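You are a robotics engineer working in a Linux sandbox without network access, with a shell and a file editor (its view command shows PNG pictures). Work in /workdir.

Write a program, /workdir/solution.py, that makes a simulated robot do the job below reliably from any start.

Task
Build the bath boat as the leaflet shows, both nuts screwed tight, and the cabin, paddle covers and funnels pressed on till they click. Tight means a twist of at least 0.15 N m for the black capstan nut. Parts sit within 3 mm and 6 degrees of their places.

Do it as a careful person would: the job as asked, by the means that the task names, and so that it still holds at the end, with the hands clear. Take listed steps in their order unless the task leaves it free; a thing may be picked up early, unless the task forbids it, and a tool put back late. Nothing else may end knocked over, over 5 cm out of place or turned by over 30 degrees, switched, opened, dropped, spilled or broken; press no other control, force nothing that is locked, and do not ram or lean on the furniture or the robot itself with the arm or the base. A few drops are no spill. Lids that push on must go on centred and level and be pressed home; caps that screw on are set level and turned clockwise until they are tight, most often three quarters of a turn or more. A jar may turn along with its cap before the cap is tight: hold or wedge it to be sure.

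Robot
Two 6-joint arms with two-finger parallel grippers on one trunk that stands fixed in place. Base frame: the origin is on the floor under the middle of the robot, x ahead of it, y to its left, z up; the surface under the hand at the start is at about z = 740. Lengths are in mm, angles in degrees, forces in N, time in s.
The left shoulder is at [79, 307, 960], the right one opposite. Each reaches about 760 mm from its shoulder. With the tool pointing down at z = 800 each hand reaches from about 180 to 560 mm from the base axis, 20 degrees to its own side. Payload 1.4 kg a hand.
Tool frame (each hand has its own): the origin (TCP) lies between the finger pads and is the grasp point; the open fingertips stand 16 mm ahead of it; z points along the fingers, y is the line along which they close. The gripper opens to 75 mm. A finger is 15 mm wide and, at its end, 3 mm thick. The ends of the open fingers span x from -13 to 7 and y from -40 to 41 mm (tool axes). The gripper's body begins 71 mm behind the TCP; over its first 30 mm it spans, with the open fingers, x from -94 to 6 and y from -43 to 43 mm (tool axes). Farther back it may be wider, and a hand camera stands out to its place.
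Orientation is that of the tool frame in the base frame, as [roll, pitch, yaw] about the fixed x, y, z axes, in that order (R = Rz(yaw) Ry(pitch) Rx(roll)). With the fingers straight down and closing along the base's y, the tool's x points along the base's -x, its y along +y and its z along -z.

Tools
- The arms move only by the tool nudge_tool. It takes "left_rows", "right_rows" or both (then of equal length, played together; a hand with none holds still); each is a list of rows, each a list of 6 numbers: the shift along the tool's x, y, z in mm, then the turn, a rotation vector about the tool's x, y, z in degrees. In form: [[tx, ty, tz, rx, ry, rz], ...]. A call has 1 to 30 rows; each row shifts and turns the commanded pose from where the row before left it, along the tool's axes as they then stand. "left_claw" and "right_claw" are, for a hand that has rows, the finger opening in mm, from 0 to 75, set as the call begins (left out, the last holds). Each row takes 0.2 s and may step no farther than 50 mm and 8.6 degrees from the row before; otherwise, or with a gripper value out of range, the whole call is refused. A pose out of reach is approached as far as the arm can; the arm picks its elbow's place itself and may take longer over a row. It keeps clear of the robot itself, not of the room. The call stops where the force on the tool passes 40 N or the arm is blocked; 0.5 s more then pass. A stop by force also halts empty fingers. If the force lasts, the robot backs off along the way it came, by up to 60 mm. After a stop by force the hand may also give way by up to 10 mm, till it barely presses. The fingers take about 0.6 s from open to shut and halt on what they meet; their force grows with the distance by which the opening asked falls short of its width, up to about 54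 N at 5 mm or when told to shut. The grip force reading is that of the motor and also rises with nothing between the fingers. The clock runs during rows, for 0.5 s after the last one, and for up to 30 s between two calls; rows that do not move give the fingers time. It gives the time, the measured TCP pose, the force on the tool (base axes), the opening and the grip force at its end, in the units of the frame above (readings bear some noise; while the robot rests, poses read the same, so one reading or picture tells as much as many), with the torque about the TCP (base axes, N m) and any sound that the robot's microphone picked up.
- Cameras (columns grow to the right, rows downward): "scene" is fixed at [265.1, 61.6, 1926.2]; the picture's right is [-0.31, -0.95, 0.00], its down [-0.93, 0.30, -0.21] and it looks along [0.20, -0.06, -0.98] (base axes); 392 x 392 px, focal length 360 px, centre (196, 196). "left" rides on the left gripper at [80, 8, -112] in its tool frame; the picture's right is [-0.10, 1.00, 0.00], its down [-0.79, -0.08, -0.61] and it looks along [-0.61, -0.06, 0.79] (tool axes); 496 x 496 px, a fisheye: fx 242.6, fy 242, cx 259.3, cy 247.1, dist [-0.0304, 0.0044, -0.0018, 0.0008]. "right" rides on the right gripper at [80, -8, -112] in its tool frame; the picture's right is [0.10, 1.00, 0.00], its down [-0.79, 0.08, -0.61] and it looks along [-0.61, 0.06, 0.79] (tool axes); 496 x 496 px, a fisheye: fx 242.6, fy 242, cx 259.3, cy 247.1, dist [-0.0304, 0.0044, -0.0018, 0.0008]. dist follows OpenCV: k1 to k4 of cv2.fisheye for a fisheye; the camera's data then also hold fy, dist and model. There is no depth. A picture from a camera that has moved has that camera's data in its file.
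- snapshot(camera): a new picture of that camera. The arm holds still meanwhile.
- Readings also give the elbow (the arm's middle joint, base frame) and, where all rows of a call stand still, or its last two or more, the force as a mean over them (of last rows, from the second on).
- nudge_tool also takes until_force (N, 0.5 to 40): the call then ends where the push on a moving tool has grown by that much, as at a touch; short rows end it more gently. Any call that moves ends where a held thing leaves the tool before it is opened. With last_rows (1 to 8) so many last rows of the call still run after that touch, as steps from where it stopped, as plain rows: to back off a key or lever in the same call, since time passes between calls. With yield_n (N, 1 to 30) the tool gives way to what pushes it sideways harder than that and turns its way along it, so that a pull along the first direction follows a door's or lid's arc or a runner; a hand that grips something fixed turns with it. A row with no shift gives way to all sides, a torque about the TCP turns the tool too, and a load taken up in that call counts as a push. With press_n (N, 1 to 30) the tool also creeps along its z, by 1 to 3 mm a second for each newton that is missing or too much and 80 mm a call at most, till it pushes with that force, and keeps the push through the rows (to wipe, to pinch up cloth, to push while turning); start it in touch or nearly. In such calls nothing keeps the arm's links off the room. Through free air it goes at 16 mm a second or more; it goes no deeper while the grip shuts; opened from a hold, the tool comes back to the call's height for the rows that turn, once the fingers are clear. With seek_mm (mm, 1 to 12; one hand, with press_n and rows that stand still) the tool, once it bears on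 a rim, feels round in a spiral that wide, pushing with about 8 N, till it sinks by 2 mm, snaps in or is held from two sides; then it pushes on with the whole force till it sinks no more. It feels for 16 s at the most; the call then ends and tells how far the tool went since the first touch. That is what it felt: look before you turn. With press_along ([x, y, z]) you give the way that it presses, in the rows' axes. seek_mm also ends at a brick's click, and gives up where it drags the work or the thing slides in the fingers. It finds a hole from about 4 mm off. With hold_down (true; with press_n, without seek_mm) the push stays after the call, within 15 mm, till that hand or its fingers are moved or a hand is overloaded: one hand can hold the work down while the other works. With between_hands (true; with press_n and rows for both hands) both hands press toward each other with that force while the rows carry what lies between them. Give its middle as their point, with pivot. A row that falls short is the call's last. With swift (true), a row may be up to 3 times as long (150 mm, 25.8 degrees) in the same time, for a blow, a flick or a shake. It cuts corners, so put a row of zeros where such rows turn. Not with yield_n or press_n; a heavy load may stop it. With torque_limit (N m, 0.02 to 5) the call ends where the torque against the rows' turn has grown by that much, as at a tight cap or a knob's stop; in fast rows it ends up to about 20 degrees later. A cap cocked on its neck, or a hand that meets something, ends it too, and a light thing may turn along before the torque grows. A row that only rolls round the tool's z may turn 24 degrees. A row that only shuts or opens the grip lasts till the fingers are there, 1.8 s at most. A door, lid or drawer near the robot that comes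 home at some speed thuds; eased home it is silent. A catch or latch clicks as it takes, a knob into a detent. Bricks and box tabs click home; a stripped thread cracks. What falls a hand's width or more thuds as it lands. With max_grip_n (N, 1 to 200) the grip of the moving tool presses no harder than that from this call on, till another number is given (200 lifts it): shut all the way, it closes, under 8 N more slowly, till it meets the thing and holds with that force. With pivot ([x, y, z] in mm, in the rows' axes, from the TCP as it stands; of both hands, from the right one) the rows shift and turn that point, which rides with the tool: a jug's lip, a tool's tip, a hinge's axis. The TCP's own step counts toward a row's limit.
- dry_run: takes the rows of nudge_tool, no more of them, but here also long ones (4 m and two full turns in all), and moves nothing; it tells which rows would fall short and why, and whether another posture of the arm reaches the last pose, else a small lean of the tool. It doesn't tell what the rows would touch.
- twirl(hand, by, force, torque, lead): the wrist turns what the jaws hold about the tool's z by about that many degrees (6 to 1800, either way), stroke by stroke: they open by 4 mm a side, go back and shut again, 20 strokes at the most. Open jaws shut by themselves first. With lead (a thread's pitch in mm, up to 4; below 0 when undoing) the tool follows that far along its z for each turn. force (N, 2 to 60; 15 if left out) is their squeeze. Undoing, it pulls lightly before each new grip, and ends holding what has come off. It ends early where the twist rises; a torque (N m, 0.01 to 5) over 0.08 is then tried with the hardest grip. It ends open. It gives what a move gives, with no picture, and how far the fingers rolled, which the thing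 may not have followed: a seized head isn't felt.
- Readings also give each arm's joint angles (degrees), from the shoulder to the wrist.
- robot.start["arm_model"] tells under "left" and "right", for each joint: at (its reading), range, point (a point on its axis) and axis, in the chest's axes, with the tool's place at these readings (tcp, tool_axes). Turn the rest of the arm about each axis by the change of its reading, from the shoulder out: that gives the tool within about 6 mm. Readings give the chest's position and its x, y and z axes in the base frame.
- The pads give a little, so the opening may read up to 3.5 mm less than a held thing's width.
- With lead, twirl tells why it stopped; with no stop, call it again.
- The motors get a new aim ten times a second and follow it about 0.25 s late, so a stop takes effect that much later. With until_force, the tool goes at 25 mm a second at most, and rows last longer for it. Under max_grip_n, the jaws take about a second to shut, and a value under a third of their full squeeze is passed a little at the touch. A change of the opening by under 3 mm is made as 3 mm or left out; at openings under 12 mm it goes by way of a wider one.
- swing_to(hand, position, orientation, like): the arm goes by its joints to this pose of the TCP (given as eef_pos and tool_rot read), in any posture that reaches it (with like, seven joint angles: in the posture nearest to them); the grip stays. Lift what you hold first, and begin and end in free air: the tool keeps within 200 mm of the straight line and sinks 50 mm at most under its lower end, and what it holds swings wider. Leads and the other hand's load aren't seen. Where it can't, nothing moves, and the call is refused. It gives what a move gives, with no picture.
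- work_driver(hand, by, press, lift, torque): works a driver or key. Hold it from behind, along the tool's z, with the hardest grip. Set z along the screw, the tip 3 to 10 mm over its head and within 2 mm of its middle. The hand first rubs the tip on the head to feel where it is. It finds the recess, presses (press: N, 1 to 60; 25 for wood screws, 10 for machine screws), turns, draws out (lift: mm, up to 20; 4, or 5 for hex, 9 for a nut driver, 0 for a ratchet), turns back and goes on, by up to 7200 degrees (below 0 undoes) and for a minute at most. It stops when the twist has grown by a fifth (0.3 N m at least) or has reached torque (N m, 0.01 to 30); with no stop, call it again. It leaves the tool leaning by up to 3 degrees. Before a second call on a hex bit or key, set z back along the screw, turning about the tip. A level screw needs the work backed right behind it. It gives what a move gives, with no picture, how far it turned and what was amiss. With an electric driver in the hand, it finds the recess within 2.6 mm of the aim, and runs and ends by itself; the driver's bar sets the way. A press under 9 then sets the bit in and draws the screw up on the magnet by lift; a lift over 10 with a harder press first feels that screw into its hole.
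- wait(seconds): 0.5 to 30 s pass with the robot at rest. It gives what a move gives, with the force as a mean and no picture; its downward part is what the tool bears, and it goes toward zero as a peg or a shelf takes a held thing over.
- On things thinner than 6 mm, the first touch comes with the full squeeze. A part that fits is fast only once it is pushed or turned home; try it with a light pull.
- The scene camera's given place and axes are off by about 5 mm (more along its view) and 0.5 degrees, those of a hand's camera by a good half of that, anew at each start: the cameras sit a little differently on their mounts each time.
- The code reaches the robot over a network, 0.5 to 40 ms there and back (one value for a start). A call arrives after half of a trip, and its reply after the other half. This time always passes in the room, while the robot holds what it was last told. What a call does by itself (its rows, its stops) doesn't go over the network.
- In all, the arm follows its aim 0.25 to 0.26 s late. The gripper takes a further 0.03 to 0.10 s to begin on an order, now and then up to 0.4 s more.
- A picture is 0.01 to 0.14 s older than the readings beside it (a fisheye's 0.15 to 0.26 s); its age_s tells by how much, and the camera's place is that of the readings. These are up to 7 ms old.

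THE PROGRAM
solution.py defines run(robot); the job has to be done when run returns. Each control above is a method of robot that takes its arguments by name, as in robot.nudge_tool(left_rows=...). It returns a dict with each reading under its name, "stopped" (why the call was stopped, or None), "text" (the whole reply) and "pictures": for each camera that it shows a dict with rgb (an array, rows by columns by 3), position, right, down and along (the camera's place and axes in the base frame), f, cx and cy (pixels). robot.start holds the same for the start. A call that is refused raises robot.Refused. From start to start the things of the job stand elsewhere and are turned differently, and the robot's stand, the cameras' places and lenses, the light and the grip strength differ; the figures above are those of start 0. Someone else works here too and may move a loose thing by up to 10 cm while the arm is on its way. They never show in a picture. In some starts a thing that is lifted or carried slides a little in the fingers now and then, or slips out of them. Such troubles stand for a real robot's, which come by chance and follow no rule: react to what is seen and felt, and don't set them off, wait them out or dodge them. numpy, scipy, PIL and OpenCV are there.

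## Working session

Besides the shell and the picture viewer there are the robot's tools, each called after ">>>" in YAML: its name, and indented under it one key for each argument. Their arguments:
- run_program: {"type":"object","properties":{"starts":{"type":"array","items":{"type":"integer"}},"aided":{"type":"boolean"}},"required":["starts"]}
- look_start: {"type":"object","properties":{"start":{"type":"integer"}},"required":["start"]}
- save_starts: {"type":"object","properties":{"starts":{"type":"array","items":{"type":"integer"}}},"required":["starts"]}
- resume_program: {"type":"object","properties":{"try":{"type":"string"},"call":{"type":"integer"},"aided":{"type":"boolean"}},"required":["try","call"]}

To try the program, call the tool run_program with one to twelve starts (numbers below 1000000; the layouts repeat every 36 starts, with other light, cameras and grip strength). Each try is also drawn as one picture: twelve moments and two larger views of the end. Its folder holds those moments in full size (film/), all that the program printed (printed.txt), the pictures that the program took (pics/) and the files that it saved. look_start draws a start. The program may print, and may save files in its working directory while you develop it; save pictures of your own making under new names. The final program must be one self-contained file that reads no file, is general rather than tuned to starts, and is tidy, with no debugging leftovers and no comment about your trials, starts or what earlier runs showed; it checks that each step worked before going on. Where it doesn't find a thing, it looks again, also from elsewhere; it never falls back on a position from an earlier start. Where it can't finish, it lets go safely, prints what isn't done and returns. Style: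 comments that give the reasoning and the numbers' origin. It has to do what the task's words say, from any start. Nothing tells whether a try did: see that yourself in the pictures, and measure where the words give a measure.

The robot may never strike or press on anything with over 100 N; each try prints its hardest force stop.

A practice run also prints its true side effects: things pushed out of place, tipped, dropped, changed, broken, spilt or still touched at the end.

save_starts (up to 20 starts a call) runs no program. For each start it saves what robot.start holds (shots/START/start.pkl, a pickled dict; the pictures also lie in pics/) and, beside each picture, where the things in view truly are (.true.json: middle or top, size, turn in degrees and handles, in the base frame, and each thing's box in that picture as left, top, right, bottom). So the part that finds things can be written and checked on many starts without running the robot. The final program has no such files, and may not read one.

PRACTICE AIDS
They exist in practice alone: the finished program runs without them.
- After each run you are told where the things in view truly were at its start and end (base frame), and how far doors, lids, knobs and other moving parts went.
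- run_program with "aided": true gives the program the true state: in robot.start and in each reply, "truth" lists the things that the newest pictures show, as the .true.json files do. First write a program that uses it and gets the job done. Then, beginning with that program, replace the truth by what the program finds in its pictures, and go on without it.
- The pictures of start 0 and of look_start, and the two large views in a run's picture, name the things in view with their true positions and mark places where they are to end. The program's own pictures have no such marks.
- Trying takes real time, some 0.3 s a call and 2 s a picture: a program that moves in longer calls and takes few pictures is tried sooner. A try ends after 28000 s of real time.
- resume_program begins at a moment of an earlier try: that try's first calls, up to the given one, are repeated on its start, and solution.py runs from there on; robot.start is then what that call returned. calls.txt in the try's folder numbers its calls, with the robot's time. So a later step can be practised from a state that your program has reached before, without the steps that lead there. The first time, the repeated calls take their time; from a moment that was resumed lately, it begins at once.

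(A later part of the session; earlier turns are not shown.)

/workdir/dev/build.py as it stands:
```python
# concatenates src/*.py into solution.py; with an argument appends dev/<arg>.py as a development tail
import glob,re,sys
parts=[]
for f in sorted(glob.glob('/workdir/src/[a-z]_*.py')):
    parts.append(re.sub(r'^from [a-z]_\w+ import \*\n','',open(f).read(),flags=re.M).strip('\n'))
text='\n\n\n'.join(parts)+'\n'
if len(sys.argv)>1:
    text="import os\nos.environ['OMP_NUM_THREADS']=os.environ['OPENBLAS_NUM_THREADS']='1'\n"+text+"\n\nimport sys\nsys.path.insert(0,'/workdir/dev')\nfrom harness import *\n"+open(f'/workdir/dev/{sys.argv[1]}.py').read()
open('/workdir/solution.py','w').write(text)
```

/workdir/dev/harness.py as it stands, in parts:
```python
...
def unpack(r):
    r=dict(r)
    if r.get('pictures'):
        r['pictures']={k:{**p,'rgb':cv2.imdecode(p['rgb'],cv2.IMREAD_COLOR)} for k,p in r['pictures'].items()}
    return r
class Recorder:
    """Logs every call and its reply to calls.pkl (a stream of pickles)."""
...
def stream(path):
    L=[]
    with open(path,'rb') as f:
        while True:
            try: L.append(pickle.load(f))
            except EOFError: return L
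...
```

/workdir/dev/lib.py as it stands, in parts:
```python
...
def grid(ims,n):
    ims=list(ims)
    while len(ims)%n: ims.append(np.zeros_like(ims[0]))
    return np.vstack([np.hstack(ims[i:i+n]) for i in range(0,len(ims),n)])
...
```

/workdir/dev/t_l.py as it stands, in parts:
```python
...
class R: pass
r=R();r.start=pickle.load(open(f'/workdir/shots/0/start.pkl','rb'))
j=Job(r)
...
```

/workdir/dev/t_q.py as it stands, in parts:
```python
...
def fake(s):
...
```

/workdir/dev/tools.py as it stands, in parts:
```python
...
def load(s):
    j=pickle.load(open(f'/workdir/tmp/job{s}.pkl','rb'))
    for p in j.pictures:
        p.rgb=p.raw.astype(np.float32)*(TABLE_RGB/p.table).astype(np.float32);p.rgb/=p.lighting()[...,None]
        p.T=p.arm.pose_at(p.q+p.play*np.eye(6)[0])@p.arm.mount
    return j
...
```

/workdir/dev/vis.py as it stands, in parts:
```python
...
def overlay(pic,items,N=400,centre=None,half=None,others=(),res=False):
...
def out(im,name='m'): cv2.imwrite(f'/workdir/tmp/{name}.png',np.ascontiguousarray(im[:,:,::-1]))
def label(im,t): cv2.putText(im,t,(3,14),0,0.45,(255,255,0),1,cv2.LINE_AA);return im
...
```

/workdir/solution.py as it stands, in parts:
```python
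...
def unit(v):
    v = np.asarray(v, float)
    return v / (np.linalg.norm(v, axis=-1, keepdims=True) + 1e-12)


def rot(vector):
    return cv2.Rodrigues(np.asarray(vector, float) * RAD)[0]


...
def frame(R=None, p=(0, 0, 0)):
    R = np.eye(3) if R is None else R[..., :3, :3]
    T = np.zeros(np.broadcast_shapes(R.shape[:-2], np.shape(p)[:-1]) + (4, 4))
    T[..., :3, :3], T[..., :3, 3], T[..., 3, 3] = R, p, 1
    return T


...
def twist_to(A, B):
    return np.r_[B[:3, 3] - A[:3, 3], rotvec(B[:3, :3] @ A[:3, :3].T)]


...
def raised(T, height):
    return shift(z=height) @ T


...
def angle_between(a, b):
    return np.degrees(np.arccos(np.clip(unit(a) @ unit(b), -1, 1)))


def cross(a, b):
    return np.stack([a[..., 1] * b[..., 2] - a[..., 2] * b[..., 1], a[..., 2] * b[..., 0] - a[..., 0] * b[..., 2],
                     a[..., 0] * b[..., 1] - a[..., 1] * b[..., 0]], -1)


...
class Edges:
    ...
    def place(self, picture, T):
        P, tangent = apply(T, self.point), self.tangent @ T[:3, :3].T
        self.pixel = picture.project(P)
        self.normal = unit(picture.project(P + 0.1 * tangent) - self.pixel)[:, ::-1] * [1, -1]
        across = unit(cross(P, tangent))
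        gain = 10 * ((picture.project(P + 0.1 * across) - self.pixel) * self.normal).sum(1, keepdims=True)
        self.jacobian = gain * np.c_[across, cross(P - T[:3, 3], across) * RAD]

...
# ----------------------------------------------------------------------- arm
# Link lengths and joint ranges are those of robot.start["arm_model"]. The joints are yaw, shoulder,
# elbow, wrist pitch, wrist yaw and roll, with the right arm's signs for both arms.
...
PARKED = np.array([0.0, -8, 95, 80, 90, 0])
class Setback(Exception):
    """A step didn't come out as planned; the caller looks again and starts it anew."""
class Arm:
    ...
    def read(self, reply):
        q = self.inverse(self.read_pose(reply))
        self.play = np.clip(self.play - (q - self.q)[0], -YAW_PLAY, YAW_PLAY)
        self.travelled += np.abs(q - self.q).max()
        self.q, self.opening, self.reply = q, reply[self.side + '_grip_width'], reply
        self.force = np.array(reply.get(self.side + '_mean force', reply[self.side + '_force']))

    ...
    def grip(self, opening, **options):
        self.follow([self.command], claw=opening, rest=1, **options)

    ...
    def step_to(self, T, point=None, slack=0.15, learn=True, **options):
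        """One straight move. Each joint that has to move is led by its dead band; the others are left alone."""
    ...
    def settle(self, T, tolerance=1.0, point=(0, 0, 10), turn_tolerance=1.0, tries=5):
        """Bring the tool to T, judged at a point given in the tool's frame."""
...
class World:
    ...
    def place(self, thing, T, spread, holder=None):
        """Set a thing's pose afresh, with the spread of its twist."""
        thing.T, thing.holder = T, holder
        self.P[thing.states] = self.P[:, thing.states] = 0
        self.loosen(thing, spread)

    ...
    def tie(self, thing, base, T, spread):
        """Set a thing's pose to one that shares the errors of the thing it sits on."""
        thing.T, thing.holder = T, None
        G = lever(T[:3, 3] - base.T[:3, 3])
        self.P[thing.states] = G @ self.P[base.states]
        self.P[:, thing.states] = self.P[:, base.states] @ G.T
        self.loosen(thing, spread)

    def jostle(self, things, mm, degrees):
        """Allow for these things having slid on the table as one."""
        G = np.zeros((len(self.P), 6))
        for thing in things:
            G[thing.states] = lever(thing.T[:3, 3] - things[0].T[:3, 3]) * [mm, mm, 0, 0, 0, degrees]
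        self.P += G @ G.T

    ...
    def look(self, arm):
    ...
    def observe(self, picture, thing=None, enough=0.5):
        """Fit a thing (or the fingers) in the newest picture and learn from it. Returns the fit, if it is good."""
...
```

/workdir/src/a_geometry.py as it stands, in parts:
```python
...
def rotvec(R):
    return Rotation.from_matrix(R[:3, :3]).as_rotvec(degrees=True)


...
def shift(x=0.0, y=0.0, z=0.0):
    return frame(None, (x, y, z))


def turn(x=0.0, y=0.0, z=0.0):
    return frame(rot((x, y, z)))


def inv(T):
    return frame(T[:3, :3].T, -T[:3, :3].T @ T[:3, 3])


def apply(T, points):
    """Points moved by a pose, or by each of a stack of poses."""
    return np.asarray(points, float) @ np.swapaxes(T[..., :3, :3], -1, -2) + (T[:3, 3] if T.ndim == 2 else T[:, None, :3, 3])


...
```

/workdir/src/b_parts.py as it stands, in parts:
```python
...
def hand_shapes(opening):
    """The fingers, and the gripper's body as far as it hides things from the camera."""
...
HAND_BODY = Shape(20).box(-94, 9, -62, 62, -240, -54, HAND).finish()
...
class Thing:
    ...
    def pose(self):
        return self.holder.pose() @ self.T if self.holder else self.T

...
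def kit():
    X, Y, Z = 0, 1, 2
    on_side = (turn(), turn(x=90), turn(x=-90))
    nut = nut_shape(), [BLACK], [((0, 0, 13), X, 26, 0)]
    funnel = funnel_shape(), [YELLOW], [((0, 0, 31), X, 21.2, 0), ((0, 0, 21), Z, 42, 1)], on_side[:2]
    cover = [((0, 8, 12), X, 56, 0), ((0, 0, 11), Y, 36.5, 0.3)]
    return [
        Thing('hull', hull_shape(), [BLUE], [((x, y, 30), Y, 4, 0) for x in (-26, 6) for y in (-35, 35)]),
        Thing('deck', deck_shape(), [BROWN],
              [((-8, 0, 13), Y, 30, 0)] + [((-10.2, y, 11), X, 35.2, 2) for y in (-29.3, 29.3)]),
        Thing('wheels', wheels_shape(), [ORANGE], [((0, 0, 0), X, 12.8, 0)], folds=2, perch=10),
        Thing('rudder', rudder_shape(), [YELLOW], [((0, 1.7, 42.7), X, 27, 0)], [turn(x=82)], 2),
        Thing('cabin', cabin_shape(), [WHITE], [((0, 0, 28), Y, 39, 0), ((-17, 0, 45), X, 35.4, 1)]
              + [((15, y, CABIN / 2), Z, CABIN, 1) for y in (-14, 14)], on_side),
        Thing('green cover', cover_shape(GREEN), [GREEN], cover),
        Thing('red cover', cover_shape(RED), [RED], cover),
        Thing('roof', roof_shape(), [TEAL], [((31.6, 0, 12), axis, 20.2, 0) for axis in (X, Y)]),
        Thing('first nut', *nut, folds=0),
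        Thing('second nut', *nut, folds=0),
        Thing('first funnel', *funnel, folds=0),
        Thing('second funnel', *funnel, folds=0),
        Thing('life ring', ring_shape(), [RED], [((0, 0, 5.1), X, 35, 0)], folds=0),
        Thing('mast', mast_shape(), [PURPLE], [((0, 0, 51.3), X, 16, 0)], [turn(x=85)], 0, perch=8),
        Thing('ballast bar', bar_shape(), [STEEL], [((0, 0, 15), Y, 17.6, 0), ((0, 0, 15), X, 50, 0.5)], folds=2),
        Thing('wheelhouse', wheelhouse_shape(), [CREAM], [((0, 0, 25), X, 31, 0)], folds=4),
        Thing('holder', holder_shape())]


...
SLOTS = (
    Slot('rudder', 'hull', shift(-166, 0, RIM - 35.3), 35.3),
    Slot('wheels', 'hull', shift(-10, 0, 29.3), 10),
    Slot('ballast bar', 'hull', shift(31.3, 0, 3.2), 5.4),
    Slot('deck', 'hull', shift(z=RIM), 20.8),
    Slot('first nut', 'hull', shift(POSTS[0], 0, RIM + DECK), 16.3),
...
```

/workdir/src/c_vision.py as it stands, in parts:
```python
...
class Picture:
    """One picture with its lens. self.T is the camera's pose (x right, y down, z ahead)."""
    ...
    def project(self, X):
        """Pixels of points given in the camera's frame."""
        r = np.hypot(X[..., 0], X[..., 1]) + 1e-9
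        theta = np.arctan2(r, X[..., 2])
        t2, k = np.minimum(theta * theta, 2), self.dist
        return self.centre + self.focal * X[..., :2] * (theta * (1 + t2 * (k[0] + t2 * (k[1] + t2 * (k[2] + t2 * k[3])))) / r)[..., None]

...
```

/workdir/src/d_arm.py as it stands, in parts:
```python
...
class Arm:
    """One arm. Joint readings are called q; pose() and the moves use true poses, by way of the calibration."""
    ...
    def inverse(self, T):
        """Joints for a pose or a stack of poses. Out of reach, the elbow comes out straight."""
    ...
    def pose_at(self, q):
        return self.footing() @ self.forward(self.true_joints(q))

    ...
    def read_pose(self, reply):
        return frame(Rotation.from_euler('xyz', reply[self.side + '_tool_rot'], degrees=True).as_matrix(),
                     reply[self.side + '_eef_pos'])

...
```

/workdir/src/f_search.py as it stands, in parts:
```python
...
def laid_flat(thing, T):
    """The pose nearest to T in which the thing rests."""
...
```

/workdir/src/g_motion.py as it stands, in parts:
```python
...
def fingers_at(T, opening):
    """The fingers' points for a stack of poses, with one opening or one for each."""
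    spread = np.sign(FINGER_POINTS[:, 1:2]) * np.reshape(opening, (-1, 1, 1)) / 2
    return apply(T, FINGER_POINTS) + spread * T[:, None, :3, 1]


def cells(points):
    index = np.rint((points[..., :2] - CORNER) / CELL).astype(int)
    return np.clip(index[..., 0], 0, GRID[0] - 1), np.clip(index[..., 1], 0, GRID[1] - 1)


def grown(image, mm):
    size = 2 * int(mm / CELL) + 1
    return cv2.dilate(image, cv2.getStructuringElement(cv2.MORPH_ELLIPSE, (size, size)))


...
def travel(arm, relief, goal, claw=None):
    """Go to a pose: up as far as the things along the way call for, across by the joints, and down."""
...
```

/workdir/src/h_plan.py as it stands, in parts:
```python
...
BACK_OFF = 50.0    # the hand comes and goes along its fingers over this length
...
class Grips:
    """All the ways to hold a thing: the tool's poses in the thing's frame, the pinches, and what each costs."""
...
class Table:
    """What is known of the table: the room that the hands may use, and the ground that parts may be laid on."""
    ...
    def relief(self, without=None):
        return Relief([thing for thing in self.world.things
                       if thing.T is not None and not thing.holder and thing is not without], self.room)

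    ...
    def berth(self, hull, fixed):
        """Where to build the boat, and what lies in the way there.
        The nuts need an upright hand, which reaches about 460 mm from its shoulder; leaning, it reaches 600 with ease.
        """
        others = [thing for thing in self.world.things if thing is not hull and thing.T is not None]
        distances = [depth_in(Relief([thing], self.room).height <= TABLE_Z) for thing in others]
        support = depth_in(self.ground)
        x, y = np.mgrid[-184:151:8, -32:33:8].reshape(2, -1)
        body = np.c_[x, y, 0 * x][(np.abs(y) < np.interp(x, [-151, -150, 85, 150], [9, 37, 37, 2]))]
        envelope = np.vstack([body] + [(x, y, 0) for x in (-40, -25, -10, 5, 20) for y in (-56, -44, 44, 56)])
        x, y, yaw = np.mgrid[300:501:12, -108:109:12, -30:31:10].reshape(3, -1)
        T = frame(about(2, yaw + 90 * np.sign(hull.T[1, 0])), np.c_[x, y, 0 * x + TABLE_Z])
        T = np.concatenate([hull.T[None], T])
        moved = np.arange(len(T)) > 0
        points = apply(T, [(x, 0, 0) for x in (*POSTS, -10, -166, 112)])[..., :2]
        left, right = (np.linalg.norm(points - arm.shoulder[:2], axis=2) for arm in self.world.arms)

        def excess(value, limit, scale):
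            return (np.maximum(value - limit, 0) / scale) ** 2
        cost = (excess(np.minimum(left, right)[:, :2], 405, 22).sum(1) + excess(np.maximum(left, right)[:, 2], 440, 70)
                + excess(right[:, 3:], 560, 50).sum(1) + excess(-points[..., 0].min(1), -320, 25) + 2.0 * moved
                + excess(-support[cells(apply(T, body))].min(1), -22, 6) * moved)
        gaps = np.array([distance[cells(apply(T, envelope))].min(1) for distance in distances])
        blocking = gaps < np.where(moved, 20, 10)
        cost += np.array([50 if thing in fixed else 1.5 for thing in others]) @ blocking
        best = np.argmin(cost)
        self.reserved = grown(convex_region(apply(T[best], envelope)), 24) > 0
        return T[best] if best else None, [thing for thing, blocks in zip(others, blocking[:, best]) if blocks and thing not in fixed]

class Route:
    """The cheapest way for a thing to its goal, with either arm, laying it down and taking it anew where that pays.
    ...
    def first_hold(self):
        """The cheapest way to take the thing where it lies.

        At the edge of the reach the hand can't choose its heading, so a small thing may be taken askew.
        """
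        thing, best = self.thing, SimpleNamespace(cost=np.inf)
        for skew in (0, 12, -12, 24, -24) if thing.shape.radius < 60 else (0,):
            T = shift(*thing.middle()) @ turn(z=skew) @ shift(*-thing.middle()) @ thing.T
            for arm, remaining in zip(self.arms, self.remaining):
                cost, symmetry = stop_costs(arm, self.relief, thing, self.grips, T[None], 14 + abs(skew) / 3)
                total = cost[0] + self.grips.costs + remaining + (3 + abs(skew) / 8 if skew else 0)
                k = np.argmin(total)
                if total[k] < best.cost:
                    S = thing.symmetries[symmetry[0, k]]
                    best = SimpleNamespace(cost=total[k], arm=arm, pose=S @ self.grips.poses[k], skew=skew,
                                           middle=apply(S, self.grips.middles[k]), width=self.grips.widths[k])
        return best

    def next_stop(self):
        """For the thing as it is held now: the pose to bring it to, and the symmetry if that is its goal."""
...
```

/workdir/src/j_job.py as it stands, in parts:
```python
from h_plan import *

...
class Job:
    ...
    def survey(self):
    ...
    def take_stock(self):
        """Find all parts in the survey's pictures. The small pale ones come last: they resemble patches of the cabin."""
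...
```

```bash
cd /workdir/dev && export OMP_NUM_THREADS=1 OPENBLAS_NUM_THREADS=1; cat > t_s.py <<'E'
from t_q import *
j=fake(17);P=j.part;P['hull'].T=shift(408,0,740)@turn(z=-100)
for sl in SLOTS[:8]: P[sl.part].T=P[sl.base].T@sl.T
th=P['red cover'];goal=P['deck'].T@SLOTS[8].T;g=Grips(th);rel=j.table.relief(th)
T=goal@g.poses;k=np.flatnonzero((T[:,2,2]<-.9)&(g.widths>50))
pts=fingers_at(T[k],g.widths[k]+8);h=pts[...,2]-rel.grown[2][cells(pts)]
for a in range(0,len(k),2):
    i=h[a].argmin();print(rotvec(g.poses[k[a]]@turn(y=180)).round(),g.costs[k[a]],h[a,i].round(1),apply(inv(P['deck'].T),pts[a,i]))
E
python3 t_s.py
```

```text
[ -0.  -0. -90.] 0.3 7.0 [-42.21  37.9   11.5 ]
[  8.   8. -90.] 0.0 3.1 [-42.21  36.42   7.6 ]
[  8.   8. -90.] 0.8 8.5 [-42.21  37.38  13.01]
[ 16.  16. -89.] 0.8 7.6 [-42.21  36.69  12.13]
[-16. -16. -89.] 0.3 -12.1 [-42.21  21.09  27.43]
[ -8.  -8. -90.] 0.0 -2.5 [-42.21  21.67  37.02]
[ -8.  -8. -90.] 0.8 -3.0 [-42.21  21.8   36.53]
[ 0. -0. 90.] 0.8 -19.5 [25.53 21.66 20.  ]
[ 8. -8. 90.] 0.3 -20.2 [-42.21  21.99  19.28]
[ 16. -16.  89.] 0.0 -21.3 [25.53 21.6  18.16]
[ 16. -16.  89.] 0.8 -6.6 [21.81 20.64 32.87]
[-16.  16.  89.] 0.3 -25.6 [-42.21  21.94  13.9 ]
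[-8.  8. 90.] 0.0 -23.3 [21.81 18.55 16.16]
[-8.  8. 90.] 0.8 -21.3 [25.53 21.2  18.15]
```

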